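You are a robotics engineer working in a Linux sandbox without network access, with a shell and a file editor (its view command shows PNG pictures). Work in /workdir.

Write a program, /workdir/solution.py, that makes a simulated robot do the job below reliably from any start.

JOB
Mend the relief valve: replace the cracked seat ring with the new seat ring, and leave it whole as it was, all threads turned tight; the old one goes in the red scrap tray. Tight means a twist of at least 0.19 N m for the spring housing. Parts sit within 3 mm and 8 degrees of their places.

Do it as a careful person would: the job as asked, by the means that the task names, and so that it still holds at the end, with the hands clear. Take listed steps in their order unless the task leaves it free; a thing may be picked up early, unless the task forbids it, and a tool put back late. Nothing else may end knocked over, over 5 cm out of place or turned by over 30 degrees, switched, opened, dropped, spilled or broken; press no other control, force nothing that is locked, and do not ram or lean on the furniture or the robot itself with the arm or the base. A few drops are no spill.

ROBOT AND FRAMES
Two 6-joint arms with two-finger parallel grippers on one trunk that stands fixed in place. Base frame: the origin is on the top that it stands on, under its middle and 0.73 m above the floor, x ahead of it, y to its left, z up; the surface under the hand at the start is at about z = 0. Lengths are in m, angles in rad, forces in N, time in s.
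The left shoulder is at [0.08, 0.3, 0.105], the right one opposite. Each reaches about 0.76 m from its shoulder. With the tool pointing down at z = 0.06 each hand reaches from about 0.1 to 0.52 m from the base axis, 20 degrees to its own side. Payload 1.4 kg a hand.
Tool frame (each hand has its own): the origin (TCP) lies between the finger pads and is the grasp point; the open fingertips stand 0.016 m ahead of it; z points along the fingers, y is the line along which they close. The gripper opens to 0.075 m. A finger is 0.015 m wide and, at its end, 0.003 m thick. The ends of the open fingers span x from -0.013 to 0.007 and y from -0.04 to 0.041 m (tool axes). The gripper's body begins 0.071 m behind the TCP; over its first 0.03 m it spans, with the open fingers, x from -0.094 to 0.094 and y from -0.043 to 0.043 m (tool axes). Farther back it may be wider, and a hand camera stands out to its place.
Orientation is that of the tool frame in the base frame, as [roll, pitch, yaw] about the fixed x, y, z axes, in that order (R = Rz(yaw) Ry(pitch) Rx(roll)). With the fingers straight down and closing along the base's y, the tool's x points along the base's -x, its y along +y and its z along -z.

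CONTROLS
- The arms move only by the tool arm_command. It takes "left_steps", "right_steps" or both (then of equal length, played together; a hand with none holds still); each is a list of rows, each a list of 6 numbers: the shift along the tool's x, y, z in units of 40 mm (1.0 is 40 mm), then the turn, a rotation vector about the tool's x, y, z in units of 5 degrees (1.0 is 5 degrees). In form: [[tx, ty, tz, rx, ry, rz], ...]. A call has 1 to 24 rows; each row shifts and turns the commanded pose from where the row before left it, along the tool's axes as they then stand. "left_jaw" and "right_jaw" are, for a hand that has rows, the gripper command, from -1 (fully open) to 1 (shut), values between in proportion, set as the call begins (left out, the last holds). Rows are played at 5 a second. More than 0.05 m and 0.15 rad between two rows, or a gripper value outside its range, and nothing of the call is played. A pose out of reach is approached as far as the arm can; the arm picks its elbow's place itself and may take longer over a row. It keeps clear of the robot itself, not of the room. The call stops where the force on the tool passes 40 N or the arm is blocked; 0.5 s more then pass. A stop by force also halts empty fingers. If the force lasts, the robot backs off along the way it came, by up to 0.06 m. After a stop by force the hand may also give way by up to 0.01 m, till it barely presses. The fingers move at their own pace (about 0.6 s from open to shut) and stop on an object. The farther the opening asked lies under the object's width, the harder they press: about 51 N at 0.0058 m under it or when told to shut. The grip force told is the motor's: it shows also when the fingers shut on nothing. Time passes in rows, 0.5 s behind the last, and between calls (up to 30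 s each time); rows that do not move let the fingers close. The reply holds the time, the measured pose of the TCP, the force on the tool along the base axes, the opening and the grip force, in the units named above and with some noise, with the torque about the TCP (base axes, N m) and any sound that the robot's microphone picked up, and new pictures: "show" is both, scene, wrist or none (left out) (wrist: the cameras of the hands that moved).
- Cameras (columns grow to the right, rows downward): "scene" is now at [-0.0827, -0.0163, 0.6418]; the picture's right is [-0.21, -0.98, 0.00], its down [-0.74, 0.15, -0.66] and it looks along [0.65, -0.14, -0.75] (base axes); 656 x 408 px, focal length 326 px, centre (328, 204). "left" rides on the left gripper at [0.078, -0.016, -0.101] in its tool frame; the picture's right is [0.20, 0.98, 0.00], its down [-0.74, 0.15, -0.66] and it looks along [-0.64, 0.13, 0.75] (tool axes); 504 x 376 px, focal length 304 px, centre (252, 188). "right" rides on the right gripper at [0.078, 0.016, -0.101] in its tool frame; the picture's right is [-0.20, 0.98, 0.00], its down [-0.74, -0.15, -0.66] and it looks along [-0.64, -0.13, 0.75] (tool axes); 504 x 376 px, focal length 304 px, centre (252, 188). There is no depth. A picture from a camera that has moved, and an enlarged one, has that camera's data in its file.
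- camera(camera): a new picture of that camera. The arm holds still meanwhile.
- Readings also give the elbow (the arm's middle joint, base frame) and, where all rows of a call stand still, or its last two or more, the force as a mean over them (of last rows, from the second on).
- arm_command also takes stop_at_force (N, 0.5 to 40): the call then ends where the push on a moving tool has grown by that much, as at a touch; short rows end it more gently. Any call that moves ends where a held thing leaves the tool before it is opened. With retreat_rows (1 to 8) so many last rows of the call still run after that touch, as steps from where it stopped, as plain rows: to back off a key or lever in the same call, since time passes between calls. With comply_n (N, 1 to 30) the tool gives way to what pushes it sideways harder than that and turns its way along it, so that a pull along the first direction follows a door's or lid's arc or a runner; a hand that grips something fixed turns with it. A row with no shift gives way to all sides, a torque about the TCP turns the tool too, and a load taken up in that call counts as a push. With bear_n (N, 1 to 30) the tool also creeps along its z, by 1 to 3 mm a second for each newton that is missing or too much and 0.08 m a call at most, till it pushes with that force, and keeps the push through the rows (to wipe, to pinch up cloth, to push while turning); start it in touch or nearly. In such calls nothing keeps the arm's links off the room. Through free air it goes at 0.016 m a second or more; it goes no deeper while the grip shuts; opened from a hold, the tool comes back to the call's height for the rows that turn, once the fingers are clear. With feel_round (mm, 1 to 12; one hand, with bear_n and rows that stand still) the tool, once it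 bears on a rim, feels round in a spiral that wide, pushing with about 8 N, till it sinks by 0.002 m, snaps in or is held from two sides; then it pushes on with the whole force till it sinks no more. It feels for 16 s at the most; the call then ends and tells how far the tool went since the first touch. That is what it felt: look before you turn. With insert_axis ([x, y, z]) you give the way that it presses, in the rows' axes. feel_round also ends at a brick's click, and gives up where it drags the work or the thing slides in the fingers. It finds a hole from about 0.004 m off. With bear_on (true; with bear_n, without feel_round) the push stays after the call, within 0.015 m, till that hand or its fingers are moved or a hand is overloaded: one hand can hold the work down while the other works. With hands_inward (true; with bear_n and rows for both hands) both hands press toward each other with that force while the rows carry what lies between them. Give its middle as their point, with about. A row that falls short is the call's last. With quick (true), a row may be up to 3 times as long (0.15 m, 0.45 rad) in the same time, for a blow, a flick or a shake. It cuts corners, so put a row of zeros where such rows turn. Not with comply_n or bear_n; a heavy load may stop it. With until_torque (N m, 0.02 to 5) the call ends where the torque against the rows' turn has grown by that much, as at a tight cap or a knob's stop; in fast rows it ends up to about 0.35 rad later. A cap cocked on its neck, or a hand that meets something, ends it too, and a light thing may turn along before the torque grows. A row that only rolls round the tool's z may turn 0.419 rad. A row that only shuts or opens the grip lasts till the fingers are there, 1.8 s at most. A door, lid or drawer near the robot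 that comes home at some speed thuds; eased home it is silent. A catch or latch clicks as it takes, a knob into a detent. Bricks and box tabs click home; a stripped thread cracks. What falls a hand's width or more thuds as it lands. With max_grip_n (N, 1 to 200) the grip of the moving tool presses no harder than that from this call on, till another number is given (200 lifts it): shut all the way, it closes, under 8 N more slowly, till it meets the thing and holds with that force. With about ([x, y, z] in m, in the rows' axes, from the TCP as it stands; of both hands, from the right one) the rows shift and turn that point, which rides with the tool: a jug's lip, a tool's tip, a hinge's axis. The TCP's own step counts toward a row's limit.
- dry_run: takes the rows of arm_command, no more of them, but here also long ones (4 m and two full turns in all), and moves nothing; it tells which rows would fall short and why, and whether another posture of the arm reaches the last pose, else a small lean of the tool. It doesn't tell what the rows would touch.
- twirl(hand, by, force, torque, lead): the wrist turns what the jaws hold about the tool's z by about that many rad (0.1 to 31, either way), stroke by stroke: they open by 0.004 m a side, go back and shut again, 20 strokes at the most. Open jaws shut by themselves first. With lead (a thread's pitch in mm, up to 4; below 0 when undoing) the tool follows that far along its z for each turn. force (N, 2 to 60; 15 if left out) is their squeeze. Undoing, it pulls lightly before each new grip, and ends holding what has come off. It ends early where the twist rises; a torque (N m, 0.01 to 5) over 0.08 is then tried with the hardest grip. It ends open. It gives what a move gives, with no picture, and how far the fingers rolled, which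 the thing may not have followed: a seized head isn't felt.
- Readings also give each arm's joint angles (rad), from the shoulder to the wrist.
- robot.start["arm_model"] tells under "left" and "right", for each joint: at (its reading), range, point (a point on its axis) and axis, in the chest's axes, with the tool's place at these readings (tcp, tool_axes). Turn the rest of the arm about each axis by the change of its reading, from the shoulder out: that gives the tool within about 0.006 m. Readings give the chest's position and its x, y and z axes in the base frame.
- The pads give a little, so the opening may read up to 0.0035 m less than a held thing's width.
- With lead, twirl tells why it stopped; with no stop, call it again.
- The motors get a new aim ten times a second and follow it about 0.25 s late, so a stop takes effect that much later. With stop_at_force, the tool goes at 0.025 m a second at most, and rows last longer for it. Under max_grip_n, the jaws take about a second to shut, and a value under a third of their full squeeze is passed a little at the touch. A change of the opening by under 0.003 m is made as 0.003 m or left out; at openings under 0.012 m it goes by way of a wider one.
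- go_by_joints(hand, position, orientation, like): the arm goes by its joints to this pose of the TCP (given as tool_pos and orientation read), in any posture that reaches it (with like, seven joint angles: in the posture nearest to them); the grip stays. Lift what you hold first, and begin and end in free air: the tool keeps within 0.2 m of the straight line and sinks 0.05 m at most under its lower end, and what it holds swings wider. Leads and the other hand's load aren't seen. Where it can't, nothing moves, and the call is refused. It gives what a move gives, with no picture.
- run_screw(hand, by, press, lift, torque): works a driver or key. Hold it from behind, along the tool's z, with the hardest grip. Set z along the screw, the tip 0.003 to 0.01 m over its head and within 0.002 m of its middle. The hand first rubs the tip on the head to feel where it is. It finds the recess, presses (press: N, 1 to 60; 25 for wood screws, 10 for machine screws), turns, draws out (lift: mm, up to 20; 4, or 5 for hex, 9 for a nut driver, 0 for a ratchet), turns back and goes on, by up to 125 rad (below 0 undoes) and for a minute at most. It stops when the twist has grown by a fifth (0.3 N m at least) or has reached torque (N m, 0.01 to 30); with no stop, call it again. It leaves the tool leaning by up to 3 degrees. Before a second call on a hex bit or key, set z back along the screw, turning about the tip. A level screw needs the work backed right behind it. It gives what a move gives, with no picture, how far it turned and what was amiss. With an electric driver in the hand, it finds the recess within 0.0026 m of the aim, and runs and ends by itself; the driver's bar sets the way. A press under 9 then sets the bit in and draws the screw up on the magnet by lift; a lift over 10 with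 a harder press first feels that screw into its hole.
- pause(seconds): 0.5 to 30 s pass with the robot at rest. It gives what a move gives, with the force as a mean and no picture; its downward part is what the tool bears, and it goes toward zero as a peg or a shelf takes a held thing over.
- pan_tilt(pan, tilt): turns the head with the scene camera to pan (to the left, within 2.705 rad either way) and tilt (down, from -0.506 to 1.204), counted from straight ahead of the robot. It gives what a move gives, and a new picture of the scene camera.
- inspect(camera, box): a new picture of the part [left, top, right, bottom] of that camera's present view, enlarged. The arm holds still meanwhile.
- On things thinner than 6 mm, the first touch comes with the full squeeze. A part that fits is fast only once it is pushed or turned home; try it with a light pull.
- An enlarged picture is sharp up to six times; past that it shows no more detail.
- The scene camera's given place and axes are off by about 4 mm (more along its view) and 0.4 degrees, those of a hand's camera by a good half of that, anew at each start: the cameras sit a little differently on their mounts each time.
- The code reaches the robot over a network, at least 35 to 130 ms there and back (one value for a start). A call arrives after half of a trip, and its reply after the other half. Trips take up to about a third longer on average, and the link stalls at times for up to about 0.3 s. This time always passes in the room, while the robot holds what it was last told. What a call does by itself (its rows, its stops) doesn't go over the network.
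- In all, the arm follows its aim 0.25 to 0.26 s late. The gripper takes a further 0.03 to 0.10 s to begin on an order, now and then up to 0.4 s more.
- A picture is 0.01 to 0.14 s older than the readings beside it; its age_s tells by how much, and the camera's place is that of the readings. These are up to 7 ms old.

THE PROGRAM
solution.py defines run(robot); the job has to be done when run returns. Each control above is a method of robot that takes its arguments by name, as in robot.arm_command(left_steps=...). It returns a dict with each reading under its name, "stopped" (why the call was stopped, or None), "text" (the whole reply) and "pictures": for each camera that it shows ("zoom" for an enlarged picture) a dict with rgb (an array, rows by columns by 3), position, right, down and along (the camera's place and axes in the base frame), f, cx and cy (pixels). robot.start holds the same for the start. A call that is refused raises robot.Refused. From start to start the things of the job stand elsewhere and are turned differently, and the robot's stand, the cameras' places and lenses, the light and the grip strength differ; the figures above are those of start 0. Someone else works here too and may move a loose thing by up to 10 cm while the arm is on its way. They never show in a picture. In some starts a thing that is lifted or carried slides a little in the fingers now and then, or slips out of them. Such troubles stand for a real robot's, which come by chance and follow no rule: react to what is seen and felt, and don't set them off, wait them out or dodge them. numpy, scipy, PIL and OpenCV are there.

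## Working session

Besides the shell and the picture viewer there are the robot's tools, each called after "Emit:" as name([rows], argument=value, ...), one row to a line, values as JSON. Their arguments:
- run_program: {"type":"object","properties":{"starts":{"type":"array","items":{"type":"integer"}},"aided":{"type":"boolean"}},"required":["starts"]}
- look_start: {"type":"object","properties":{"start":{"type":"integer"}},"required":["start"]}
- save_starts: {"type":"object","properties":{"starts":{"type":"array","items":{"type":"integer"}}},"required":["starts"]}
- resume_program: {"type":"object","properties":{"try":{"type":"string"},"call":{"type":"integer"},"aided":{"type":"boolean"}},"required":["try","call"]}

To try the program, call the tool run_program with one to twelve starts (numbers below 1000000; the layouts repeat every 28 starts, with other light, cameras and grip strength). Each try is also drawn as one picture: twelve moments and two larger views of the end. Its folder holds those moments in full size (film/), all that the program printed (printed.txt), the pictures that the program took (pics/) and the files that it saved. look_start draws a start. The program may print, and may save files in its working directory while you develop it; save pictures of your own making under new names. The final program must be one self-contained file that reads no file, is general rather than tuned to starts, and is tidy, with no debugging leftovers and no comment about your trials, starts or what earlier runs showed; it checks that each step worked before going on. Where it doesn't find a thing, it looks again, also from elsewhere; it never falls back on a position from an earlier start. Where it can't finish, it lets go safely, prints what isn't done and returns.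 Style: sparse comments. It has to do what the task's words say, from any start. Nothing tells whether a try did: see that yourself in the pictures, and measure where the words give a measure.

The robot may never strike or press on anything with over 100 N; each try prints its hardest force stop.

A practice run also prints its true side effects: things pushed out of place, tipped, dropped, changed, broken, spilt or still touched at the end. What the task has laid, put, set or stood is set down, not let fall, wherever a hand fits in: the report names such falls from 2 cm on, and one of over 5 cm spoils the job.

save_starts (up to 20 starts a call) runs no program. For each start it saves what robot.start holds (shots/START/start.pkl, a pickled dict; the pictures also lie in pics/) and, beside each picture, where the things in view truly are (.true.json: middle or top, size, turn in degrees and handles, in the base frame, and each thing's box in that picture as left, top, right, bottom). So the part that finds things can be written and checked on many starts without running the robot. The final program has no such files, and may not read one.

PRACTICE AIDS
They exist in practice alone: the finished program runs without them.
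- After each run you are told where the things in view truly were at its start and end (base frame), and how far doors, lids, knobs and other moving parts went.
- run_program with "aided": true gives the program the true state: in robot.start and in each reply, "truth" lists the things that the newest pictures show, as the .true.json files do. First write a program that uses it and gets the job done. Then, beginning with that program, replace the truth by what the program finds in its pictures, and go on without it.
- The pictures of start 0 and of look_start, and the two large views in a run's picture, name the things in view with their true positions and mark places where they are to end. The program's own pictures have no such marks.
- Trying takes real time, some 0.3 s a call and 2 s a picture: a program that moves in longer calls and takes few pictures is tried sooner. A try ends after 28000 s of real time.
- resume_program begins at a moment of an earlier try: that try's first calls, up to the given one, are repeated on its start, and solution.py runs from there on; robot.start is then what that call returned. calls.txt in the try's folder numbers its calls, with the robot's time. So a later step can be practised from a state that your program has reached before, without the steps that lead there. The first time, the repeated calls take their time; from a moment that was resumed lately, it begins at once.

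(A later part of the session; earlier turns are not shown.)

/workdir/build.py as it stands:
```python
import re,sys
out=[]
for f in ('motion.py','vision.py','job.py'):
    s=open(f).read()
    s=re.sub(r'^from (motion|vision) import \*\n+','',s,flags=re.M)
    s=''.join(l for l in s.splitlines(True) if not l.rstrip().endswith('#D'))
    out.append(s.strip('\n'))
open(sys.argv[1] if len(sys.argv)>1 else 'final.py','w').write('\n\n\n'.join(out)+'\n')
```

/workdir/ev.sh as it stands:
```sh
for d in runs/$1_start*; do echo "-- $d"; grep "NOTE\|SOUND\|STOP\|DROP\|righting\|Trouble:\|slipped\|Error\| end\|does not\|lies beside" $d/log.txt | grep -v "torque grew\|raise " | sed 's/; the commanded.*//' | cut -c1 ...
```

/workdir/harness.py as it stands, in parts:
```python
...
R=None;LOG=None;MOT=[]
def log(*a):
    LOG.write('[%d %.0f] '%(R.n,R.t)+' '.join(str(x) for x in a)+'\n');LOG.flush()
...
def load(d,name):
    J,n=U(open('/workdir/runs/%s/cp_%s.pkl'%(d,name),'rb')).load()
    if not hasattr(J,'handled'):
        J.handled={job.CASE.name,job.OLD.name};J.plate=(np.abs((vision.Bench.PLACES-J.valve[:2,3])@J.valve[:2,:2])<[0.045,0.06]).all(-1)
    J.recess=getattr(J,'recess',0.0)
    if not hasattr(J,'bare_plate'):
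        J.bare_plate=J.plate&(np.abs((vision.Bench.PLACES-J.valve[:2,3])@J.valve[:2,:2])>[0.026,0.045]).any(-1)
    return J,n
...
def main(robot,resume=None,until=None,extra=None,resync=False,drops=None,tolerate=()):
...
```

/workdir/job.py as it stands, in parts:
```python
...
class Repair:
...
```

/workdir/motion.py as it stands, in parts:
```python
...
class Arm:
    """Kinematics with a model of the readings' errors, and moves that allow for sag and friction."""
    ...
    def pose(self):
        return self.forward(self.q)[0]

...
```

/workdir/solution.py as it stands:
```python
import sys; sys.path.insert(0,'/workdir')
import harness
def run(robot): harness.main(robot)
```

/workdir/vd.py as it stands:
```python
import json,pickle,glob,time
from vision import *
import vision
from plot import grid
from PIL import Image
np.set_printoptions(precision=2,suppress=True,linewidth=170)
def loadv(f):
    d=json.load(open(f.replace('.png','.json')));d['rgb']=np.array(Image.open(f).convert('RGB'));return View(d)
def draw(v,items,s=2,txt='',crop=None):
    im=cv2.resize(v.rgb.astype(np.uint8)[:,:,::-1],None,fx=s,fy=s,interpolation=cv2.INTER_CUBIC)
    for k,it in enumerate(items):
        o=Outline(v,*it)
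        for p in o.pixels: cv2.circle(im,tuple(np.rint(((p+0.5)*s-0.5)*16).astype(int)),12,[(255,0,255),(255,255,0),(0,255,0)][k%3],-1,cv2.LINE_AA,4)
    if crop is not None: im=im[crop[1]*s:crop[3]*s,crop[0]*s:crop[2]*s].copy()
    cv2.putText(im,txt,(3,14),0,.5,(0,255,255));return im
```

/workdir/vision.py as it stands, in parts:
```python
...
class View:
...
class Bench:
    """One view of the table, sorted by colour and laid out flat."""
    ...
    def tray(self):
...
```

Emit:
run_program(starts=[4040,4041,4042,4043,4044,4045,4046,4047,4048,4049,4050,4051])

```text
start 4040: the program ran to its end; ended at 577 s after 323 calls; force stops 0; side effects: none; picture: runs/086_start4040/film.png
truly, at the start (base frame, m): new seat ring middle [0.424, 0.066, 0.006], turned 86.0 degrees; spring housing middle [0.33, -0.02, 0.097], turned -90.0 degrees; scrap top [0.373, -0.186, 0.004], turned 0.0 degrees; small parts board middle [0.34, 0.2, 0.015], turned -90.0 degrees; red scrap tray middle [0.373, -0.186, 0.018], turned 0.0 degrees; hex key set middle [0.54, 0.4, 0.014], turned -80.0 degrees; spring clamp middle [0.369, 0.5, 0.012], turned -20.0 degrees; ear defenders middle [0.42, -0.51, 0.041], turned -78.0 degrees; relief valve leaflet middle [0.573, 0.107, 0.133], turned -90.0 degrees
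truly, at the end (base frame, m): spring housing middle [0.33, -0.02, 0.097], turned -92.0 degrees; cracked seat ring middle [0.373, -0.187, 0.01], turned -114.0 degrees; scrap top [0.373, -0.186, 0.004], turned 0.0 degrees; small parts board middle [0.34, 0.2, 0.015], turned -90.0 degrees; ear defenders middle [0.42, -0.51, 0.041], turned -78.0 degrees; red scrap tray middle [0.373, -0.186, 0.018], turned 0.0 degrees; spring clamp middle [0.369, 0.5, 0.012], turned -20.0 degrees; hex key set middle [0.54, 0.4, 0.014], turned -80.0 degrees; relief valve leaflet middle [0.573, 0.107, 0.133], turned -90.0 degrees

start 4041: the program ran to its end; ended at 589 s after 331 calls; force stops 0; side effects: none; picture: runs/086_start4041/film.png
truly, at the start (base frame, m): new seat ring middle [0.447, 0.033, 0.006], turned 123.0 degrees; spring housing middle [0.33, -0.02, 0.097], turned -90.0 degrees; scrap top [0.244, -0.226, 0.004], turned -127.0 degrees; small parts board middle [0.34, 0.2, 0.015], turned -90.0 degrees; red scrap tray middle [0.244, -0.226, 0.018], turned -127.0 degrees; hex key set middle [0.54, 0.4, 0.014], turned -80.0 degrees; spring clamp middle [0.369, 0.5, 0.012], turned -20.0 degrees; ear defenders middle [0.42, -0.51, 0.041], turned -78.0 degrees; relief valve leaflet middle [0.591, -0.034, 0.133], turned -86.0 degrees; air silencer middle [0.35, 0.705, 0.044], turned -90.0 degrees; wheel valve middle [0.261, 0.713, 0.045], turned -98.0 degrees
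truly, at the end (base frame, m): spring housing middle [0.33, -0.02, 0.097], turned -91.0 degrees; cracked seat ring middle [0.244, -0.226, 0.01], turned -80.0 degrees; scrap top [0.244, -0.226, 0.004], turned -127.0 degrees; small parts board middle [0.34, 0.2, 0.015], turned -90.0 degrees; ear defenders middle [0.42, -0.51, 0.041], turned -78.0 degrees; red scrap tray middle [0.244, -0.226, 0.018], turned -127.0 degrees; spring clamp middle [0.369, 0.5, 0.012], turned -20.0 degrees; hex key set middle [0.54, 0.4, 0.014], turned -80.0 degrees; relief valve leaflet middle [0.591, -0.034, 0.133], turned -86.0 degrees

start 4042: the program ran to its end; ended at 605 s after 359 calls; force stops 0; side effects: none; picture: runs/086_start4042/film.png
truly, at the start (base frame, m): new seat ring middle [0.408, 0.024, 0.006], turned -24.0 degrees; spring housing middle [0.33, -0.02, 0.097], turned -90.0 degrees; scrap top [0.168, -0.104, 0.004], turned -52.0 degrees; small parts board middle [0.34, 0.2, 0.015], turned -90.0 degrees; hex key set middle [0.54, 0.4, 0.014], turned -80.0 degrees; spring clamp middle [0.369, 0.5, 0.012], turned -20.0 degrees; ear defenders middle [0.42, -0.51, 0.041], turned -78.0 degrees; relief valve leaflet middle [0.59, 0.076, 0.133], turned -93.0 degrees; red scrap tray middle [0.168, -0.104, 0.018], turned -52.0 degrees; air silencer middle [0.35, 0.705, 0.044], turned -90.0 degrees; wheel valve middle [0.261, 0.713, 0.045], turned -98.0 degrees
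truly, at the end (base frame, m): spring housing middle [0.33, -0.02, 0.097], turned -91.0 degrees; cracked seat ring middle [0.17, -0.106, 0.01], turned -76.0 degrees; scrap top [0.168, -0.104, 0.004], turned -52.0 degrees; small parts board middle [0.34, 0.2, 0.015], turned -90.0 degrees; ear defenders middle [0.42, -0.51, 0.041], turned -78.0 degrees; spring clamp middle [0.369, 0.5, 0.012], turned -20.0 degrees; hex key set middle [0.54, 0.4, 0.014], turned -80.0 degrees; red scrap tray middle [0.168, -0.104, 0.018], turned -52.0 degrees; relief valve leaflet middle [0.59, 0.076, 0.133], turned -93.0 degrees

start 4043: the program ran to its end; ended at 283 s after 150 calls; force stops 0; side effects: none; picture: runs/086_start4043/film.png
truly, at the start (base frame, m): new seat ring middle [0.412, -0.104, 0.006], turned -84.0 degrees; spring housing middle [0.33, -0.02, 0.097], turned -90.0 degrees; scrap top [0.161, 0.004, 0.004], turned -60.0 degrees; small parts board middle [0.34, 0.2, 0.015], turned -90.0 degrees; hex key set middle [0.54, 0.4, 0.014], turned -80.0 degrees; spring clamp middle [0.369, 0.5, 0.012], turned -20.0 degrees; ear defenders middle [0.42, -0.51, 0.041], turned -78.0 degrees; relief valve leaflet middle [0.593, -0.146, 0.133], turned -93.0 degrees; red scrap tray middle [0.161, 0.004, 0.018], turned -60.0 degrees; air silencer middle [0.35, 0.705, 0.044], turned -90.0 degrees; wheel valve middle [0.261, 0.713, 0.045], turned -98.0 degrees
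truly, at the end (base frame, m): new seat ring middle [0.412, -0.104, 0.006], turned -84.0 degrees; valve poppet middle [0.352, 0.081, 0.021], turned -140.0 degrees; spring plate middle [0.356, 0.068, 0.016], turned -138.0 degrees; valve spring middle [0.351, 0.086, 0.024], turned -146.0 degrees; spring button middle [0.445, -0.044, 0.009], turned -102.0 degrees; spring housing middle [0.308, -0.172, 0.047], turned -94.0 degrees; cracked seat ring middle [0.33, -0.02, 0.068], turned -88.0 degrees; scrap top [0.161, 0.004, 0.004], turned -60.0 degrees; small parts board middle [0.34, 0.2, 0.015], turned -90.0 degrees; ear defenders middle [0.42, -0.51, 0.041], turned -78.0 degrees; spring clamp middle [0.369, 0.5, 0.012], turned -20.0 degrees; hex key set middle [0.54, 0.4, 0.014], turned -80.0 degrees; relief valve leaflet middle [0.593, -0.146, 0.133], turned -93.0 degrees; red scrap tray middle [0.161, 0.004, 0.018], turned -60.0 degrees
motion.Trouble: the poppet and spring cannot be found

start 4044: the program ran to its end; ended at 598 s after 357 calls; force stops 0; side effects: none; picture: runs/086_start4044/film.png
truly, at the start (base frame, m): new seat ring middle [0.401, -0.05, 0.006], turned 37.0 degrees; spring housing middle [0.33, -0.02, 0.097], turned -90.0 degrees; scrap top [0.342, -0.226, 0.004], turned -115.0 degrees; red scrap tray middle [0.342, -0.226, 0.018], turned -115.0 degrees; small parts board middle [0.34, 0.2, 0.015], turned -90.0 degrees; hex key set middle [0.54, 0.4, 0.014], turned -80.0 degrees; spring clamp middle [0.369, 0.5, 0.012], turned -20.0 degrees; ear defenders middle [0.42, -0.51, 0.041], turned -78.0 degrees; relief valve leaflet middle [0.614, -0.119, 0.133], turned -88.0 degrees; air silencer middle [0.35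, 0.705, 0.044], turned -90.0 degrees; wheel valve middle [0.261, 0.713, 0.045], turned -98.0 degrees
truly, at the end (base frame, m): spring housing middle [0.33, -0.02, 0.097], turned -91.0 degrees; cracked seat ring middle [0.341, -0.222, 0.01], turned -120.0 degrees; scrap top [0.342, -0.226, 0.004], turned -115.0 degrees; red scrap tray middle [0.342, -0.226, 0.018], turned -115.0 degrees; small parts board middle [0.34, 0.2, 0.015], turned -90.0 degrees; ear defenders middle [0.42, -0.51, 0.041], turned -78.0 degrees; spring clamp middle [0.369, 0.5, 0.012], turned -20.0 degrees; hex key set middle [0.54, 0.4, 0.014], turned -80.0 degrees; relief valve leaflet middle [0.614, -0.119, 0.133], turned -88.0 degrees

start 4045: the program ran to its end; ended at 588 s after 340 calls; force stops 0; side effects: none; picture: runs/086_start4045/film.png
truly, at the start (base frame, m): new seat ring middle [0.236, 0.069, 0.006], turned 152.0 degrees; spring housing middle [0.33, -0.02, 0.097], turned -90.0 degrees; scrap top [0.272, -0.191, 0.004], turned -73.0 degrees; small parts board middle [0.34, 0.2, 0.015], turned -90.0 degrees; red scrap tray middle [0.272, -0.191, 0.018], turned -73.0 degrees; hex key set middle [0.54, 0.4, 0.014], turned -80.0 degrees; spring clamp middle [0.369, 0.5, 0.012], turned -20.0 degrees; ear defenders middle [0.42, -0.51, 0.041], turned -78.0 degrees; relief valve leaflet middle [0.566, -0.022, 0.133], turned -102.0 degrees
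truly, at the end (base frame, m): spring housing middle [0.33, -0.02, 0.097], turned -91.0 degrees; cracked seat ring middle [0.274, -0.189, 0.01], turned -107.0 degrees; scrap top [0.272, -0.19, 0.004], turned -73.0 degrees; small parts board middle [0.34, 0.2, 0.015], turned -90.0 degrees; ear defenders middle [0.42, -0.51, 0.041], turned -78.0 degrees; red scrap tray middle [0.272, -0.19, 0.018], turned -73.0 degrees; spring clamp middle [0.369, 0.5, 0.012], turned -20.0 degrees; hex key set middle [0.54, 0.4, 0.014], turned -80.0 degrees; relief valve leaflet middle [0.566, -0.022, 0.133], turned -102.0 degrees

start 4046: the program ran to its end; ended at 612 s after 358 calls; force stops 0; side effects: none; picture: runs/086_start4046/film.png
truly, at the start (base frame, m): new seat ring middle [0.288, -0.124, 0.006], turned 45.0 degrees; spring housing middle [0.33, -0.02, 0.097], turned -90.0 degrees; scrap top [0.359, -0.238, 0.004], turned 78.0 degrees; red scrap tray middle [0.359, -0.238, 0.018], turned 78.0 degrees; small parts board middle [0.34, 0.2, 0.015], turned -90.0 degrees; hex key set middle [0.54, 0.4, 0.014], turned -80.0 degrees; spring clamp middle [0.369, 0.5, 0.012], turned -20.0 degrees; ear defenders middle [0.42, -0.51, 0.041], turned -78.0 degrees; relief valve leaflet middle [0.607, -0.051, 0.133], turned -91.0 degrees
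truly, at the end (base frame, m): spring housing middle [0.33, -0.02, 0.097], turned -92.0 degrees; cracked seat ring middle [0.362, -0.238, 0.01], turned -125.0 degrees; scrap top [0.359, -0.238, 0.004], turned 78.0 degrees; red scrap tray middle [0.359, -0.238, 0.018], turned 78.0 degrees; small parts board middle [0.34, 0.2, 0.015], turned -90.0 degrees; ear defenders middle [0.42, -0.51, 0.041], turned -78.0 degrees; spring clamp middle [0.369, 0.5, 0.012], turned -20.0 degrees; hex key set middle [0.54, 0.4, 0.014], turned -80.0 degrees; relief valve leaflet middle [0.607, -0.051, 0.133], turned -91.0 degrees

start 4047: the program ran to its end; ended at 593 s after 328 calls; force stops 0; side effects: none; picture: runs/086_start4047/film.png
truly, at the start (base frame, m): spring housing middle [0.33, -0.02, 0.097], turned -90.0 degrees; scrap top [0.338, -0.226, 0.004], turned -85.0 degrees; red scrap tray middle [0.338, -0.226, 0.018], turned -85.0 degrees; small parts board middle [0.34, 0.2, 0.015], turned -90.0 degrees; hex key set middle [0.54, 0.4, 0.014], turned -80.0 degrees; spring clamp middle [0.369, 0.5, 0.012], turned -20.0 degrees; ear defenders middle [0.42, -0.51, 0.041], turned -78.0 degrees; relief valve leaflet middle [0.574, 0.033, 0.133], turned -88.0 degrees
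truly, at the end (base frame, m): spring housing middle [0.33, -0.02, 0.097], turned -92.0 degrees; cracked seat ring middle [0.338, -0.224, 0.01], turned -120.0 degrees; scrap top [0.338, -0.226, 0.004], turned -85.0 degrees; red scrap tray middle [0.338, -0.226, 0.018], turned -85.0 degrees; small parts board middle [0.34, 0.2, 0.015], turned -90.0 degrees; ear defenders middle [0.42, -0.51, 0.041], turned -78.0 degrees; spring clamp middle [0.369, 0.5, 0.012], turned -20.0 degrees; hex key set middle [0.54, 0.4, 0.014], turned -80.0 degrees; relief valve leaflet middle [0.574, 0.033, 0.133], turned -88.0 degrees

start 4048: the program ran to its end; ended at 617 s after 348 calls; force stops 0; side effects: none; picture: runs/086_start4048/film.png
truly, at the start (base frame, m): new seat ring middle [0.426, -0.141, 0.006], turned -179.0 degrees; spring housing middle [0.33, -0.02, 0.097], turned -90.0 degrees; scrap top [0.149, -0.121, 0.004], turned 143.0 degrees; small parts board middle [0.34, 0.2, 0.015], turned -90.0 degrees; hex key set middle [0.54, 0.4, 0.014], turned -80.0 degrees; spring clamp middle [0.369, 0.5, 0.012], turned -20.0 degrees; ear defenders middle [0.42, -0.51, 0.041], turned -78.0 degrees; red scrap tray middle [0.149, -0.121, 0.018], turned 143.0 degrees; relief valve leaflet middle [0.617, -0.03, 0.133], turned -88.0 degrees
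truly, at the end (base frame, m): spring housing middle [0.33, -0.02, 0.097], turned -90.0 degrees; cracked seat ring middle [0.147, -0.12, 0.01], turned -72.0 degrees; scrap top [0.149, -0.121, 0.004], turned 143.0 degrees; small parts board middle [0.34, 0.2, 0.015], turned -90.0 degrees; ear defenders middle [0.42, -0.51, 0.041], turned -78.0 degrees; spring clamp middle [0.369, 0.5, 0.012], turned -20.0 degrees; hex key set middle [0.54, 0.4, 0.014], turned -80.0 degrees; red scrap tray middle [0.149, -0.121, 0.018], turned 143.0 degrees; relief valve leaflet middle [0.617, -0.03, 0.133], turned -88.0 degrees

start 4049: the program ran to its end; ended at 619 s after 369 calls; force stops 0; side effects: none; picture: runs/086_start4049/film.png
truly, at the start (base frame, m): new seat ring middle [0.209, 0.177, 0.006], turned 59.0 degrees; spring housing middle [0.33, 0.18, 0.097], turned -90.0 degrees; scrap top [0.302, -0.095, 0.004], turned -109.0 degrees; ear defenders middle [0.42, -0.31, 0.041], turned -78.0 degrees; small parts board middle [0.34, 0.4, 0.015], turned -90.0 degrees; relief valve leaflet middle [0.589, 0.191, 0.133], turned -90.0 degrees; red scrap tray middle [0.302, -0.095, 0.018], turned -109.0 degrees; hex key set middle [0.54, 0.6, 0.014], turned -80.0 degrees; spring clamp middle [0.369, 0.7, 0.012], turned -20.0 degrees
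truly, at the end (base frame, m): spring housing middle [0.33, 0.18, 0.097], turned -91.0 degrees; cracked seat ring middle [0.303, -0.09, 0.01], turned -125.0 degrees; scrap top [0.302, -0.095, 0.004], turned -109.0 degrees; ear defenders middle [0.42, -0.31, 0.041], turned -78.0 degrees; small parts board middle [0.34, 0.4, 0.015], turned -90.0 degrees; red scrap tray middle [0.302, -0.095, 0.018], turned -109.0 degrees; spring clamp middle [0.369, 0.7, 0.012], turned -20.0 degrees; hex key set middle [0.54, 0.6, 0.014], turned -80.0 degrees; relief valve leaflet middle [0.589, 0.191, 0.133], turned -90.0 degrees

start 4050: the program ran to its end; ended at 605 s after 334 calls; force stops 0; side effects: none; picture: runs/086_start4050/film.png
truly, at the start (base frame, m): new seat ring middle [0.363, -0.134, 0.006], turned -76.0 degrees; spring housing middle [0.33, -0.02, 0.097], turned -90.0 degrees; scrap top [0.175, -0.02, 0.004], turned 104.0 degrees; small parts board middle [0.34, 0.2, 0.015], turned -90.0 degrees; hex key set middle [0.54, 0.4, 0.014], turned -80.0 degrees; spring clamp middle [0.369, 0.5, 0.012], turned -20.0 degrees; ear defenders middle [0.42, -0.51, 0.041], turned -78.0 degrees; relief valve leaflet middle [0.531, -0.001, 0.133], turned -88.0 degrees; red scrap tray middle [0.175, -0.02, 0.018], turned 104.0 degrees; air silencer middle [0.35, 0.705, 0.044], turned -90.0 degrees; wheel valve middle [0.261, 0.713, 0.045], turned -98.0 degrees
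truly, at the end (base frame, m): spring housing middle [0.33, -0.02, 0.097], turned -90.0 degrees; cracked seat ring middle [0.175, -0.02, 0.01], turned -68.0 degrees; scrap top [0.175, -0.02, 0.004], turned 104.0 degrees; small parts board middle [0.34, 0.2, 0.015], turned -90.0 degrees; ear defenders middle [0.42, -0.51, 0.041], turned -78.0 degrees; spring clamp middle [0.369, 0.5, 0.012], turned -20.0 degrees; hex key set middle [0.54, 0.4, 0.014], turned -80.0 degrees; relief valve leaflet middle [0.531, -0.001, 0.133], turned -88.0 degrees; red scrap tray middle [0.175, -0.02, 0.018], turned 104.0 degrees

start 4051: the program ran to its end; ended at 583 s after 336 calls; force stops 0; side effects: none; picture: runs/086_start4051/film.png
truly, at the start (base frame, m): new seat ring middle [0.273, 0.051, 0.006], turned 44.0 degrees; spring housing middle [0.33, -0.02, 0.097], turned -90.0 degrees; scrap top [0.158, -0.069, 0.004], turned -74.0 degrees; small parts board middle [0.34, 0.2, 0.015], turned -90.0 degrees; hex key set middle [0.54, 0.4, 0.014], turned -80.0 degrees; spring clamp middle [0.369, 0.5, 0.012], turned -20.0 degrees; ear defenders middle [0.42, -0.51, 0.041], turned -78.0 degrees; relief valve leaflet middle [0.568, 0.082, 0.133], turned -95.0 degrees; red scrap tray middle [0.158, -0.069, 0.018], turned -74.0 degrees
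truly, at the end (base frame, m): spring housing middle [0.33, -0.02, 0.097], turned -90.0 degrees; cracked seat ring middle [0.158, -0.07, 0.01], turned -69.0 degrees; scrap top [0.158, -0.069, 0.004], turned -74.0 degrees; small parts board middle [0.34, 0.2, 0.015], turned -90.0 degrees; ear defenders middle [0.42, -0.51, 0.041], turned -78.0 degrees; spring clamp middle [0.369, 0.5, 0.012], turned -20.0 degrees; hex key set middle [0.54, 0.4, 0.014], turned -80.0 degrees; relief valve leaflet middle [0.568, 0.082, 0.133], turned -95.0 degrees; red scrap tray middle [0.158, -0.069, 0.018], turned -74.0 degrees
```

```bash
cd /workdir && sh ev.sh 086 | cut -c1-170 | head -40
```

```text
-- runs/086_start4040
[323 577] end
-- runs/086_start4041
[331 589] end
-- runs/086_start4042
[359 605] end
-- runs/086_start4043
[111 238]   STOP arm_command stopped in row 5 (left hand): the held thing left the tool
[111 238]   SOUND heard: thud, thud, thud
[112 240] the poppet and spring slipped out of the fingers
motion.Trouble: the poppet and spring cannot be found
[150 283] end
-- runs/086_start4044
[357 598] end
-- runs/086_start4045
[340 587] end
-- runs/086_start4046
[358 612] end
-- runs/086_start4047
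[328 593] end
-- runs/086_start4048
[145 287]   NOTE right hand out of reach, approached as far as the arm can: row 3 (row 3: the arm would meet the robot's body; short by 0.006 m and 0.0 rad)
[348 617] end
-- runs/086_start4049
[369 619] end
-- runs/086_start4050
[334 605] end
-- runs/086_start4051
[336 583] end
```

```bash
cd /workdir && grep -n -A22 "== remove_poppet" runs/086_start4043/log.txt | cut -c1-170; python - <<'E'
import pickle,numpy as np
np.set_printoptions(precision=1,suppress=True,linewidth=200)
M=pickle.load(open('runs/086_start4043/mot.pkl','rb'))
for m in M:
    if 100<=m['n']<=114:
        T=m['pose'];print(m['n'],m['h'][0],T[:3,3]*1e3,'z',(T[:3,2]*100),'op %.1f'%(m['op']*1e3),m['grip'])
E
grep -l "slipped\|lift risen [0-4]\.\|lift risen -" runs/0[4-9]*/log.txt | wc -l; ls -d runs/0[4-9]*/log.txt | wc -l; python slips.py 2>&1 | tail -5; cat slips.py
```

```text
46:[93 219] == remove_poppet
47-[94 220] choose [ 0.33 -0.02  0.07] swing 0.00 lean 0.60 merit 3.0
48-[97 224]   fit016 see_seated.s sup 0.93 [-1.  -3.  -0.4 -1.7  9.4  2.5]
49-[97 224]   fit017 see_seated sup 0.83 [-0.4  0.4  0.3 12.6 10.6  0. ]
50-[97 224] seated [-0.4   0.41  0.3  12.6  10.56  0.03] True
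51-[98 224]   fit018 sight_boss.s sup 0.93 [-0.2  0.2  0.1  2.   1.8  1. ]
52-[100 226]   fit019 sight_boss.s sup 0.92 [-2.3 -2.4  1.1 -2.   1.6 -3.7]
53-[104 231]   fit020 sight_boss.s sup 0.91 [ 0.8  0.9  0.   1.3 -0.4  2.4]
54-[105 231]   fit021 see_held sup 0.85 [ 0.4  0.8  0.4 -8.1 -1.4 -0. ]
55-[105 231] held [ 0.84 -0.16  8.25] axis [-0.56  0.   -0.83] op 27.0
56-[107 233]   fit022 see_held sup 0.84 [ 0.1  1.  -0.   1.8  2.6 -0. ]
57-[107 233] held [ 1.19 -0.31  7.72] axis [-0.56  0.01 -0.83] op 27.0
58-[107 233] lift risen 10.2 slid [ 0.34 -0.15 -0.53  1.66  2.95 -1.03] op 27.0
59-[109 235]   fit023 see_held sup 0.88 [ 0.7 -0.1  0.  -4.4 -6.9  0. ]
60-[109 235] held [ 0.96 -0.21  8.  ] axis [-0.56  0.01 -0.83] op 27.0
61-[111 238]   STOP arm_command stopped in row 5 (left hand): the held thing left the tool; the commanded pose is now the measured one
62-[111 238]   SOUND heard: thud, thud, thud
63-[112 240] the poppet and spring slipped out of the fingers
64-[118 248] choose [ 0.33 -0.02  0.07] swing 0.00 lean 0.60 merit 3.0
65-[121 252]   fit024 see_seated.s sup 0.92 [ 0.1  0.5 -0.6  2.4  0.1 -0. ]
66-[121 252]   fit025 see_seated sup 0.26 [  0.7   0.2   0.3  53.4 -29.6  -0.3]
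67-[121 252] seated [  0.68   0.22   0.3   53.43 -29.59  -0.26] False
68-[125 256]   fit026 find sup 0.24 [12.   3.8  0.5  0.   0.   0. ]
101 l [328.5 -15.7  81.8] z [ 36.7 -43.  -82.5] op 50.2 0.0
102 l [330.  -14.3  82.1] z [ 36.9 -42.8 -82.5] op 50.2 0.1
103 l [329.6 -14.7  82. ] z [ 36.9 -42.9 -82.5] op 27.0 16.1
106 l [327.9 -14.   91.9] z [ 36.2 -42.8 -82.8] op 27.0 15.9
108 l [328.1 -13.3 118.8] z [ 35.8 -42.4 -83.2] op 27.0 16.2
110 l [328.4 -13.  139.3] z [ 35.9 -42.5 -83.1] op 27.0 16.2
111 l [381.2  97.2 142.6] z [ 48.5 -30.1 -82.1] op 11.8 0.0
112 l [381.7  97.7 142.8] z [ 48.5 -30.1 -82.1] op 0.0 0.1
113 l [382.   98.2 142.8] z [ 48.5 -30.  -82.1] op 0.0 0.0
114 l [381.9  98.1 142.8] z [ 48.5 -30.  -82.1] op 50.2 0.0
69
210
import sys,glob,re,numpy as np
for d in sorted(x for x in sum((glob.glob('runs/%s*'%a) for a in sys.argv[1:]),[]) if glob.glob(x+'/log.txt')):
    out=[];step='';prev=None
    for l in open(d+'/log.txt',errors='ignore'):
        if '] == ' in l: step=l.split('== ')[1].strip()
        m=re.search(r'lift risen (\S+) slid \[(.*)\]',l)
        if m:
            v=np.array(m[2].split(),float)
            if np.linalg.norm(v[:3])>2.5 or float(m[1])<4: out.append('%s lift %s slid %.0f'%(step,m[1],np.linalg.norm(v[:3])))
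            prev=None
        m=re.search(r'(see_held|watch_housing) sup (\S+) \[(.*)\]',l)
        if m and float(m[2])>0.7 and np.linalg.norm(np.array(m[3].split(),float)[:3])>4: out.append('%s %s shift %s'%(step,l.split(']')[0],m[3].split()[:3]))
        if 'slipped' in l or 'slid back' in l: out.append(step+' '+l.strip())
    if out: print(d[5:],'; '.join(out))
```

```bash
cd /workdir && python build.py solution.py && cmp solution.py old/solution_085.py && head -24 solution.py && grep -n "#" solution.py | cut -c1-140 && grep -c '"""' solution.py && grep -n "open(\|import \|pickle\|truth" solution.py
```

```text
from collections import namedtuple
from contextlib import suppress
from itertools import islice, product

import cv2
import numpy as np
from numpy.linalg import inv, norm
from scipy.ndimage import distance_transform_edt, gaussian_filter
from scipy.spatial import ConvexHull
from scipy.spatial.transform import Rotation

UP = np.array([0.0, 0.0, 1.0])


class Trouble(Exception):
    pass


def rot(v):
    return cv2.Rodrigues(np.asarray(v, float))[0]


def toward(bearing):
    return np.array([np.cos(bearing), np.sin(bearing)])
246:# How the colour changes where an edge is crossed inward
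655:# z: its foot on the valve; colour: shows `patch` above its foot; at: the tool's point that goes `hold` above its foot
666:# Down over the poppet's tip, its disc and the thread: the foot's height, the drop to it and how true the aim has to be
727:    # Seeing
875:    # Planning and moving
1005:    # Taking and letting go
1257:    # The spring housing
1439:    # The inner parts
1507:    # The job
63
1:from collections import namedtuple
2:from contextlib import suppress
3:from itertools import islice, product
5:import cv2
6:import numpy as np
7:from numpy.linalg import inv, norm
8:from scipy.ndimage import distance_transform_edt, gaussian_filter
9:from scipy.spatial import ConvexHull
10:from scipy.spatial.transform import Rotation
```

Emit:
run_program(starts=[4052,4053,4054,4055,4056,4057,4058,4059,4060,4061,4062,4063])

```text
start 4052: the program ran to its end; ended at 608 s after 374 calls; force stops 0; side effects: none; picture: runs/087_start4052/film.png
truly, at the start (base frame, m): new seat ring middle [0.227, 0.034, 0.006], turned 146.0 degrees; spring housing middle [0.33, -0.02, 0.097], turned -90.0 degrees; scrap top [0.35, -0.198, 0.004], turned 61.0 degrees; red scrap tray middle [0.35, -0.198, 0.018], turned 61.0 degrees; small parts board middle [0.34, 0.2, 0.015], turned -90.0 degrees; hex key set middle [0.54, 0.4, 0.014], turned -80.0 degrees; spring clamp middle [0.369, 0.5, 0.012], turned -20.0 degrees; ear defenders middle [0.42, -0.51, 0.041], turned -78.0 degrees; relief valve leaflet middle [0.59, -0.141, 0.133], turned -89.0 degrees; air silencer middle [0.35, 0.705, 0.044], turned -90.0 degrees; wheel valve middle [0.261, 0.713, 0.045], turned -98.0 degrees
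truly, at the end (base frame, m): spring housing middle [0.33, -0.02, 0.097], turned -91.0 degrees; cracked seat ring middle [0.351, -0.203, 0.01], turned -120.0 degrees; scrap top [0.35, -0.198, 0.004], turned 61.0 degrees; small parts board middle [0.34, 0.2, 0.015], turned -90.0 degrees; red scrap tray middle [0.35, -0.198, 0.018], turned 61.0 degrees; ear defenders middle [0.42, -0.51, 0.041], turned -78.0 degrees; spring clamp middle [0.369, 0.5, 0.012], turned -20.0 degrees; hex key set middle [0.54, 0.4, 0.014], turned -80.0 degrees; relief valve leaflet middle [0.59, -0.141, 0.133], turned -89.0 degrees
The relief valve is mended.

start 4053: the program ran to its end; ended at 575 s after 319 calls; force stops 0; side effects: none; picture: runs/087_start4053/film.png
truly, at the start (base frame, m): spring housing middle [0.33, -0.02, 0.097], turned -90.0 degrees; scrap top [0.233, -0.197, 0.004], turned 107.0 degrees; small parts board middle [0.34, 0.2, 0.015], turned -90.0 degrees; hex key set middle [0.54, 0.4, 0.014], turned -80.0 degrees; red scrap tray middle [0.233, -0.197, 0.018], turned 107.0 degrees; spring clamp middle [0.369, 0.5, 0.012], turned -20.0 degrees; ear defenders middle [0.42, -0.51, 0.041], turned -78.0 degrees; relief valve leaflet middle [0.58, -0.014, 0.133], turned -85.0 degrees; air silencer middle [0.35, 0.705, 0.044], turned -90.0 degrees; wheel valve middle [0.261, 0.713, 0.045], turned -98.0 degrees
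truly, at the end (base frame, m): spring housing middle [0.33, -0.02, 0.097], turned -92.0 degrees; cracked seat ring middle [0.233, -0.197, 0.01], turned -104.0 degrees; scrap top [0.233, -0.197, 0.004], turned 107.0 degrees; small parts board middle [0.34, 0.2, 0.015], turned -90.0 degrees; ear defenders middle [0.42, -0.51, 0.041], turned -78.0 degrees; spring clamp middle [0.369, 0.5, 0.012], turned -20.0 degrees; hex key set middle [0.54, 0.4, 0.014], turned -80.0 degrees; red scrap tray middle [0.233, -0.197, 0.018], turned 107.0 degrees; relief valve leaflet middle [0.58, -0.014, 0.133], turned -85.0 degrees
The relief valve is mended.

start 4054: the program ran to its end; ended at 608 s after 343 calls; force stops 0; side effects: none; picture: runs/087_start4054/film.png
truly, at the start (base frame, m): new seat ring middle [0.207, -0.13, 0.006], turned 178.0 degrees; spring housing middle [0.33, -0.02, 0.097], turned -90.0 degrees; scrap top [0.356, -0.214, 0.004], turned 54.0 degrees; red scrap tray middle [0.356, -0.214, 0.018], turned 54.0 degrees; small parts board middle [0.34, 0.2, 0.015], turned -90.0 degrees; hex key set middle [0.54, 0.4, 0.014], turned -80.0 degrees; spring clamp middle [0.369, 0.5, 0.012], turned -20.0 degrees; ear defenders middle [0.42, -0.51, 0.041], turned -78.0 degrees; relief valve leaflet middle [0.577, -0.035, 0.133], turned -81.0 degrees; air silencer middle [0.35, 0.705, 0.044], turned -90.0 degrees; wheel valve middle [0.261, 0.713, 0.045], turned -98.0 degrees
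truly, at the end (base frame, m): spring housing middle [0.33, -0.02, 0.097], turned -90.0 degrees; cracked seat ring middle [0.361, -0.211, 0.01], turned -119.0 degrees; scrap top [0.357, -0.214, 0.004], turned 54.0 degrees; small parts board middle [0.34, 0.2, 0.015], turned -90.0 degrees; red scrap tray middle [0.357, -0.214, 0.018], turned 54.0 degrees; ear defenders middle [0.42, -0.51, 0.041], turned -78.0 degrees; spring clamp middle [0.369, 0.5, 0.012], turned -20.0 degrees; hex key set middle [0.54, 0.4, 0.014], turned -80.0 degrees; relief valve leaflet middle [0.577, -0.035, 0.133], turned -81.0 degrees
The relief valve is mended.

start 4055: the program ran to its end; ended at 575 s after 326 calls; force stops 0; side effects: none; picture: runs/087_start4055/film.png
truly, at the start (base frame, m): new seat ring middle [0.27, -0.077, 0.006], turned 69.0 degrees; spring housing middle [0.33, -0.02, 0.097], turned -90.0 degrees; scrap top [0.282, -0.246, 0.004], turned 106.0 degrees; small parts board middle [0.34, 0.2, 0.015], turned -90.0 degrees; red scrap tray middle [0.282, -0.246, 0.018], turned 106.0 degrees; hex key set middle [0.54, 0.4, 0.014], turned -80.0 degrees; spring clamp middle [0.369, 0.5, 0.012], turned -20.0 degrees; ear defenders middle [0.42, -0.51, 0.041], turned -78.0 degrees; relief valve leaflet middle [0.59, -0.105, 0.133], turned -95.0 degrees
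truly, at the end (base frame, m): spring housing middle [0.33, -0.02, 0.097], turned -91.0 degrees; cracked seat ring middle [0.282, -0.248, 0.01], turned -122.0 degrees; scrap top [0.282, -0.246, 0.004], turned 106.0 degrees; red scrap tray middle [0.282, -0.246, 0.018], turned 106.0 degrees; small parts board middle [0.34, 0.2, 0.015], turned -90.0 degrees; ear defenders middle [0.42, -0.51, 0.041], turned -78.0 degrees; spring clamp middle [0.369, 0.5, 0.012], turned -20.0 degrees; hex key set middle [0.54, 0.4, 0.014], turned -80.0 degrees; relief valve leaflet middle [0.59, -0.105, 0.133], turned -95.0 degrees
The relief valve is mended.

start 4056: the program ran to its end; ended at 586 s after 343 calls; force stops 0; side effects: none; picture: runs/087_start4056/film.png
truly, at the start (base frame, m): new seat ring middle [0.24, -0.07, 0.006], turned -138.0 degrees; spring housing middle [0.33, -0.02, 0.097], turned -90.0 degrees; scrap top [0.324, -0.229, 0.004], turned 126.0 degrees; red scrap tray middle [0.324, -0.229, 0.018], turned 126.0 degrees; small parts board middle [0.34, 0.2, 0.015], turned -90.0 degrees; hex key set middle [0.54, 0.4, 0.014], turned -80.0 degrees; spring clamp middle [0.369, 0.5, 0.012], turned -20.0 degrees; ear defenders middle [0.42, -0.51, 0.041], turned -78.0 degrees; relief valve leaflet middle [0.6, -0.049, 0.133], turned -86.0 degrees
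truly, at the end (base frame, m): spring housing middle [0.33, -0.02, 0.097], turned -90.0 degrees; cracked seat ring middle [0.324, -0.227, 0.01], turned -120.0 degrees; scrap top [0.324, -0.229, 0.004], turned 126.0 degrees; red scrap tray middle [0.324, -0.229, 0.018], turned 126.0 degrees; small parts board middle [0.34, 0.2, 0.015], turned -90.0 degrees; ear defenders middle [0.42, -0.51, 0.041], turned -78.0 degrees; spring clamp middle [0.369, 0.5, 0.012], turned -20.0 degrees; hex key set middle [0.54, 0.4, 0.014], turned -80.0 degrees; relief valve leaflet middle [0.6, -0.049, 0.133], turned -86.0 degrees
The relief valve is mended.

start 4057: the program ran to its end; ended at 601 s after 368 calls; force stops 0; side effects: none; picture: runs/087_start4057/film.png
truly, at the start (base frame, m): new seat ring middle [0.231, 0.088, 0.006], turned -81.0 degrees; spring housing middle [0.33, 0.18, 0.097], turned -90.0 degrees; scrap top [0.249, -0.084, 0.004], turned -74.0 degrees; ear defenders middle [0.42, -0.31, 0.041], turned -78.0 degrees; small parts board middle [0.34, 0.4, 0.015], turned -90.0 degrees; relief valve leaflet middle [0.572, 0.092, 0.133], turned -93.0 degrees; red scrap tray middle [0.249, -0.084, 0.018], turned -74.0 degrees; hex key set middle [0.54, 0.6, 0.014], turned -80.0 degrees; spring clamp middle [0.369, 0.7, 0.012], turned -20.0 degrees
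truly, at the end (base frame, m): spring housing middle [0.33, 0.18, 0.097], turned -90.0 degrees; cracked seat ring middle [0.253, -0.082, 0.01], turned -130.0 degrees; scrap top [0.249, -0.084, 0.004], turned -74.0 degrees; ear defenders middle [0.42, -0.31, 0.041], turned -78.0 degrees; small parts board middle [0.34, 0.4, 0.015], turned -90.0 degrees; red scrap tray middle [0.249, -0.084, 0.018], turned -74.0 degrees; spring clamp middle [0.369, 0.7, 0.012], turned -20.0 degrees; hex key set middle [0.54, 0.6, 0.014], turned -80.0 degrees; relief valve leaflet middle [0.572, 0.092, 0.133], turned -93.0 degrees
The relief valve is mended.

start 4058: the program ran to its end; ended at 603 s after 352 calls; force stops 0; side effects: none; picture: runs/087_start4058/film.png
truly, at the start (base frame, m): spring housing middle [0.33, -0.02, 0.097], turned -90.0 degrees; scrap top [0.323, -0.255, 0.004], turned -117.0 degrees; red scrap tray middle [0.323, -0.255, 0.018], turned -117.0 degrees; small parts board middle [0.34, 0.2, 0.015], turned -90.0 degrees; hex key set middle [0.54, 0.4, 0.014], turned -80.0 degrees; spring clamp middle [0.369, 0.5, 0.012], turned -20.0 degrees; ear defenders middle [0.42, -0.51, 0.041], turned -78.0 degrees; relief valve leaflet middle [0.624, 0.027, 0.133], turned -89.0 degrees
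truly, at the end (base frame, m): spring housing middle [0.33, -0.02, 0.097], turned -93.0 degrees; cracked seat ring middle [0.325, -0.255, 0.01], turned -126.0 degrees; scrap top [0.323, -0.255, 0.004], turned -117.0 degrees; red scrap tray middle [0.323, -0.255, 0.018], turned -117.0 degrees; small parts board middle [0.34, 0.2, 0.015], turned -90.0 degrees; ear defenders middle [0.42, -0.51, 0.041], turned -78.0 degrees; spring clamp middle [0.369, 0.5, 0.012], turned -20.0 degrees; hex key set middle [0.54, 0.4, 0.014], turned -80.0 degrees; relief valve leaflet middle [0.624, 0.027, 0.133], turned -89.0 degrees
The relief valve is mended.

start 4059: the program ran to its end; ended at 567 s after 341 calls; force stops 0; side effects: none; picture: runs/087_start4059/film.png
truly, at the start (base frame, m): new seat ring middle [0.257, 0.035, 0.006], turned -170.0 degrees; spring housing middle [0.33, 0.18, 0.097], turned -90.0 degrees; scrap top [0.281, -0.084, 0.004], turned -75.0 degrees; ear defenders middle [0.42, -0.31, 0.041], turned -78.0 degrees; small parts board middle [0.34, 0.4, 0.015], turned -90.0 degrees; relief valve leaflet middle [0.565, 0.151, 0.133], turned -100.0 degrees; red scrap tray middle [0.281, -0.084, 0.018], turned -75.0 degrees; hex key set middle [0.54, 0.6, 0.014], turned -80.0 degrees; spring clamp middle [0.369, 0.7, 0.012], turned -20.0 degrees
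truly, at the end (base frame, m): spring housing middle [0.33, 0.18, 0.097], turned -90.0 degrees; cracked seat ring middle [0.279, -0.082, 0.01], turned -125.0 degrees; scrap top [0.275, -0.087, 0.004], turned -74.0 degrees; ear defenders middle [0.42, -0.31, 0.041], turned -78.0 degrees; small parts board middle [0.34, 0.4, 0.015], turned -90.0 degrees; red scrap tray middle [0.275, -0.087, 0.018], turned -74.0 degrees; spring clamp middle [0.369, 0.7, 0.012], turned -20.0 degrees; hex key set middle [0.54, 0.6, 0.014], turned -80.0 degrees; relief valve leaflet middle [0.565, 0.151, 0.133], turned -100.0 degrees
The relief valve is mended.

start 4060: the program ran to its end; ended at 676 s after 408 calls; force stops 0; side effects: none; picture: runs/087_start4060/film.png
truly, at the start (base frame, m): spring housing middle [0.33, -0.02, 0.097], turned -90.0 degrees; scrap top [0.259, -0.209, 0.004], turned -99.0 degrees; small parts board middle [0.34, 0.2, 0.015], turned -90.0 degrees; red scrap tray middle [0.259, -0.209, 0.018], turned -99.0 degrees; hex key set middle [0.54, 0.4, 0.014], turned -80.0 degrees; spring clamp middle [0.369, 0.5, 0.012], turned -20.0 degrees; ear defenders middle [0.42, -0.51, 0.041], turned -78.0 degrees; relief valve leaflet middle [0.572, -0.092, 0.133], turned -87.0 degrees
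truly, at the end (base frame, m): spring housing middle [0.33, -0.02, 0.097], turned -92.0 degrees; cracked seat ring middle [0.266, -0.216, 0.01], turned -111.0 degrees; scrap top [0.263, -0.217, 0.004], turned -99.0 degrees; small parts board middle [0.34, 0.2, 0.015], turned -90.0 degrees; ear defenders middle [0.42, -0.51, 0.041], turned -78.0 degrees; red scrap tray middle [0.263, -0.217, 0.018], turned -99.0 degrees; spring clamp middle [0.369, 0.5, 0.012], turned -20.0 degrees; hex key set middle [0.54, 0.4, 0.014], turned -80.0 degrees; relief valve leaflet middle [0.572, -0.092, 0.133], turned -87.0 degrees
the spring housing slipped out of the fingers
The relief valve is mended.

start 4061: the program ran to its end; ended at 634 s after 357 calls; force stops 0; side effects: none; picture: runs/087_start4061/film.png
truly, at the start (base frame, m): new seat ring middle [0.235, 0.106, 0.006], turned 126.0 degrees; spring housing middle [0.33, 0.18, 0.097], turned -90.0 degrees; scrap top [0.329, -0.14, 0.004], turned -97.0 degrees; ear defenders middle [0.42, -0.31, 0.041], turned -78.0 degrees; small parts board middle [0.34, 0.4, 0.015], turned -90.0 degrees; red scrap tray middle [0.329, -0.14, 0.018], turned -97.0 degrees; relief valve leaflet middle [0.56, 0.105, 0.133], turned -101.0 degrees; hex key set middle [0.54, 0.6, 0.014], turned -80.0 degrees; spring clamp middle [0.369, 0.7, 0.012], turned -20.0 degrees
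truly, at the end (base frame, m): spring housing middle [0.33, 0.18, 0.097], turned -90.0 degrees; cracked seat ring middle [0.335, -0.142, 0.01], turned -125.0 degrees; scrap top [0.33, -0.14, 0.004], turned -97.0 degrees; ear defenders middle [0.42, -0.31, 0.041], turned -78.0 degrees; small parts board middle [0.34, 0.4, 0.015], turned -90.0 degrees; red scrap tray middle [0.33, -0.14, 0.018], turned -97.0 degrees; spring clamp middle [0.369, 0.7, 0.012], turned -20.0 degrees; hex key set middle [0.54, 0.6, 0.014], turned -80.0 degrees; relief valve leaflet middle [0.56, 0.105, 0.133], turned -101.0 degrees
The relief valve is mended.

start 4062: the program ran to its end; ended at 587 s after 355 calls; force stops 0; side effects: none; picture: runs/087_start4062/film.png
truly, at the start (base frame, m): new seat ring middle [0.237, -0.038, 0.006], turned -57.0 degrees; spring housing middle [0.33, -0.02, 0.097], turned -90.0 degrees; scrap top [0.356, -0.222, 0.004], turned -104.0 degrees; red scrap tray middle [0.356, -0.222, 0.018], turned -104.0 degrees; small parts board middle [0.34, 0.2, 0.015], turned -90.0 degrees; hex key set middle [0.54, 0.4, 0.014], turned -80.0 degrees; spring clamp middle [0.369, 0.5, 0.012], turned -20.0 degrees; ear defenders middle [0.42, -0.51, 0.041], turned -78.0 degrees; relief valve leaflet middle [0.592, -0.131, 0.133], turned -91.0 degrees; air silencer middle [0.35, 0.705, 0.044], turned -90.0 degrees; wheel valve middle [0.261, 0.713, 0.045], turned -98.0 degrees
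truly, at the end (base frame, m): spring housing middle [0.33, -0.02, 0.097], turned -90.0 degrees; cracked seat ring middle [0.356, -0.223, 0.01], turned -121.0 degrees; scrap top [0.356, -0.222, 0.004], turned -104.0 degrees; red scrap tray middle [0.356, -0.222, 0.018], turned -104.0 degrees; small parts board middle [0.34, 0.2, 0.015], turned -90.0 degrees; ear defenders middle [0.42, -0.51, 0.041], turned -78.0 degrees; spring clamp middle [0.369, 0.5, 0.012], turned -20.0 degrees; hex key set middle [0.54, 0.4, 0.014], turned -80.0 degrees; relief valve leaflet middle [0.592, -0.131, 0.133], turned -91.0 degrees
The relief valve is mended.

start 4063: the program ran to its end; ended at 594 s after 353 calls; force stops 0; side effects: none; picture: runs/087_start4063/film.png
truly, at the start (base frame, m): new seat ring middle [0.262, 0.027, 0.006], turned 68.0 degrees; spring housing middle [0.33, 0.18, 0.097], turned -90.0 degrees; scrap top [0.372, -0.132, 0.004], turned -67.0 degrees; ear defenders middle [0.42, -0.31, 0.041], turned -78.0 degrees; small parts board middle [0.34, 0.4, 0.015], turned -90.0 degrees; red scrap tray middle [0.372, -0.132, 0.018], turned -67.0 degrees; relief valve leaflet middle [0.604, 0.085, 0.133], turned -85.0 degrees; hex key set middle [0.54, 0.6, 0.014], turned -80.0 degrees; spring clamp middle [0.369, 0.7, 0.012], turned -20.0 degrees
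truly, at the end (base frame, m): valve poppet middle [0.331, 0.18, 0.101], turned -90.0 degrees; spring plate middle [0.331, 0.18, 0.086], turned -90.0 degrees; spring housing middle [0.33, 0.18, 0.097], turned -91.0 degrees; cracked seat ring middle [0.377, -0.132, 0.01], turned -121.0 degrees; scrap top [0.373, -0.132, 0.004], turned -67.0 degrees; ear defenders middle [0.42, -0.31, 0.041], turned -78.0 degrees; small parts board middle [0.34, 0.4, 0.015], turned -90.0 degrees; red scrap tray middle [0.373, -0.132, 0.018], turned -67.0 degrees; spring clamp middle [0.369, 0.7, 0.012], turned -20.0 degrees; hex key set middle [0.54, 0.6, 0.014], turned -80.0 degrees
The relief valve is mended.
```

```bash
cd /workdir && python - <<'E'
import cv2,numpy as np,glob,json
from vision import *
np.set_printoptions(precision=1,suppress=True)
for s in ('4059','4060'):
    print(s)
    for f in sorted(glob.glob('runs/087_start%s/pics/*_scene.png'%s)):
        j=json.load(open(f[:-4]+'.json'));j['rgb']=cv2.imread(f)[:,:,::-1]
        try: t=Bench(View(j)).tray()
        except Exception as e: print(e,list(j));break
        print(' ',f[-13:-10],None if t is None else t[:2,3]*1e3,end=';')
    print()
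ims=[cv2.resize(cv2.imread(sorted(glob.glob('runs/%s/pics/*_zoom.png'%r))[-1]),(640,400)) for r in ('087_start4063','085_start4038','087_start4062')]
cv2.imwrite('tmp/m.png',np.hstack(ims))
E
```

```text
4059
  000 [285. -89.];  001 [285. -90.];  010 [285. -90.];  011 [284.7 -89.3];  132 [285. -90.];  154 [285. -90.];  155 [285. -90.];  156 [285. -90.];  183 [279. -93.];  185 [279. -93.];  188 [279. -93.];  260 [279. -93.];  263 [279. -93.];
4060
  000 [ 259. -207.];  001 [ 257.6 -209.2];  010 [ 258. -209.];  011 [ 258.4 -209.2];  129 [ 258.4 -209.2];  150 [ 258.  -209.5];  151 [ 258. -209.];  152 [ 258.4 -209.2];  177 [ 262. -217.];  179 [ 262. -217.];  188 [ 262. -217.];  270 [ 262. -217.];  273 [ 262. -217.];  299 [ 262. -217.];  302 [ 262. -217.];
```

View /workdir/tmp/m.png

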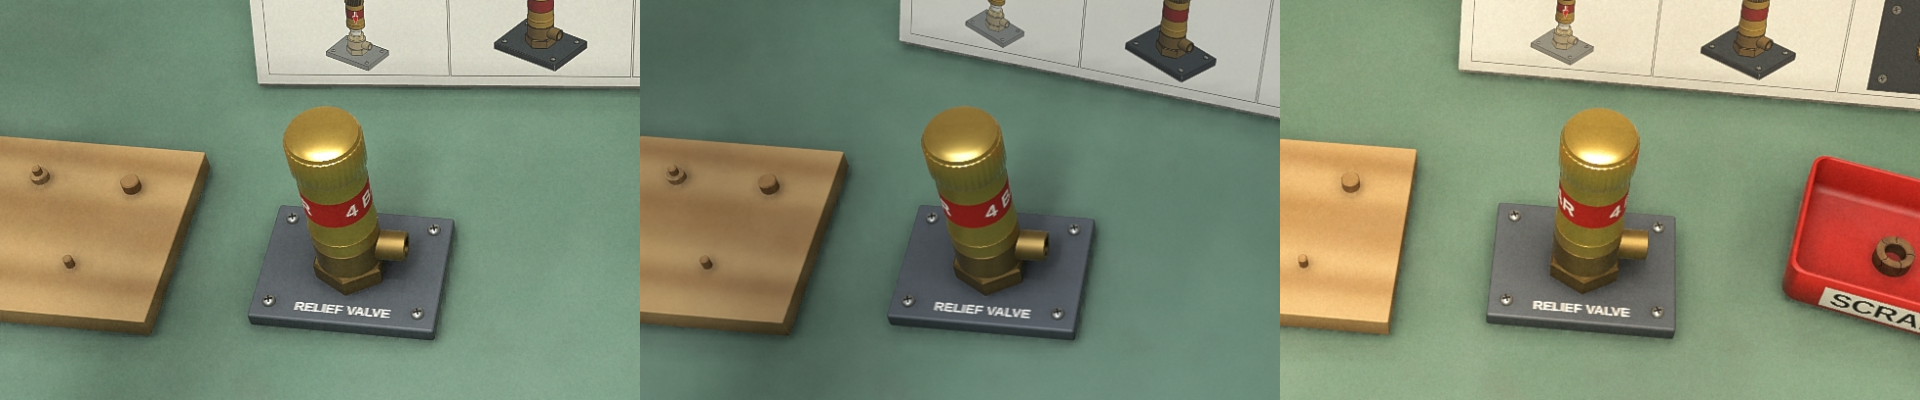

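```bash
cd /workdir && cat > solution.py <<'E'
import sys
sys.path.insert(0,'/workdir')
import harness,job,motion,vision,numpy as np,cv2
def run(robot):
    scrap0=job.Repair.scrap
    def scrap(J,hand):
        play0=motion.Arm.play
        def play(s,rows,jaw=None,**o):
            ok=play0(s,rows,jaw,**o);rep=s.reply
            harness.R.camera(camera='scene');t=harness.R.truth
            who=[sys._getframe(k).f_code.co_name for k in range(1,6)]
            harness.log('TR',[w for w in who if w not in('send','follow','move','play')][:2],(s.pose[:3,3]-J.tray)*1e3,rep[s.name+'_ft_force'],t['red scrap tray']['centre'][:2],t.get('cracked seat ring',{}).get('centre'))
            return ok
        motion.Arm.play=play
        try: scrap0(J,hand)
        finally: motion.Arm.play=play0
    job.Repair.scrap=scrap
    harness.main(robot,until='scrap_old_ring')
E
```

```text
(no output)
```

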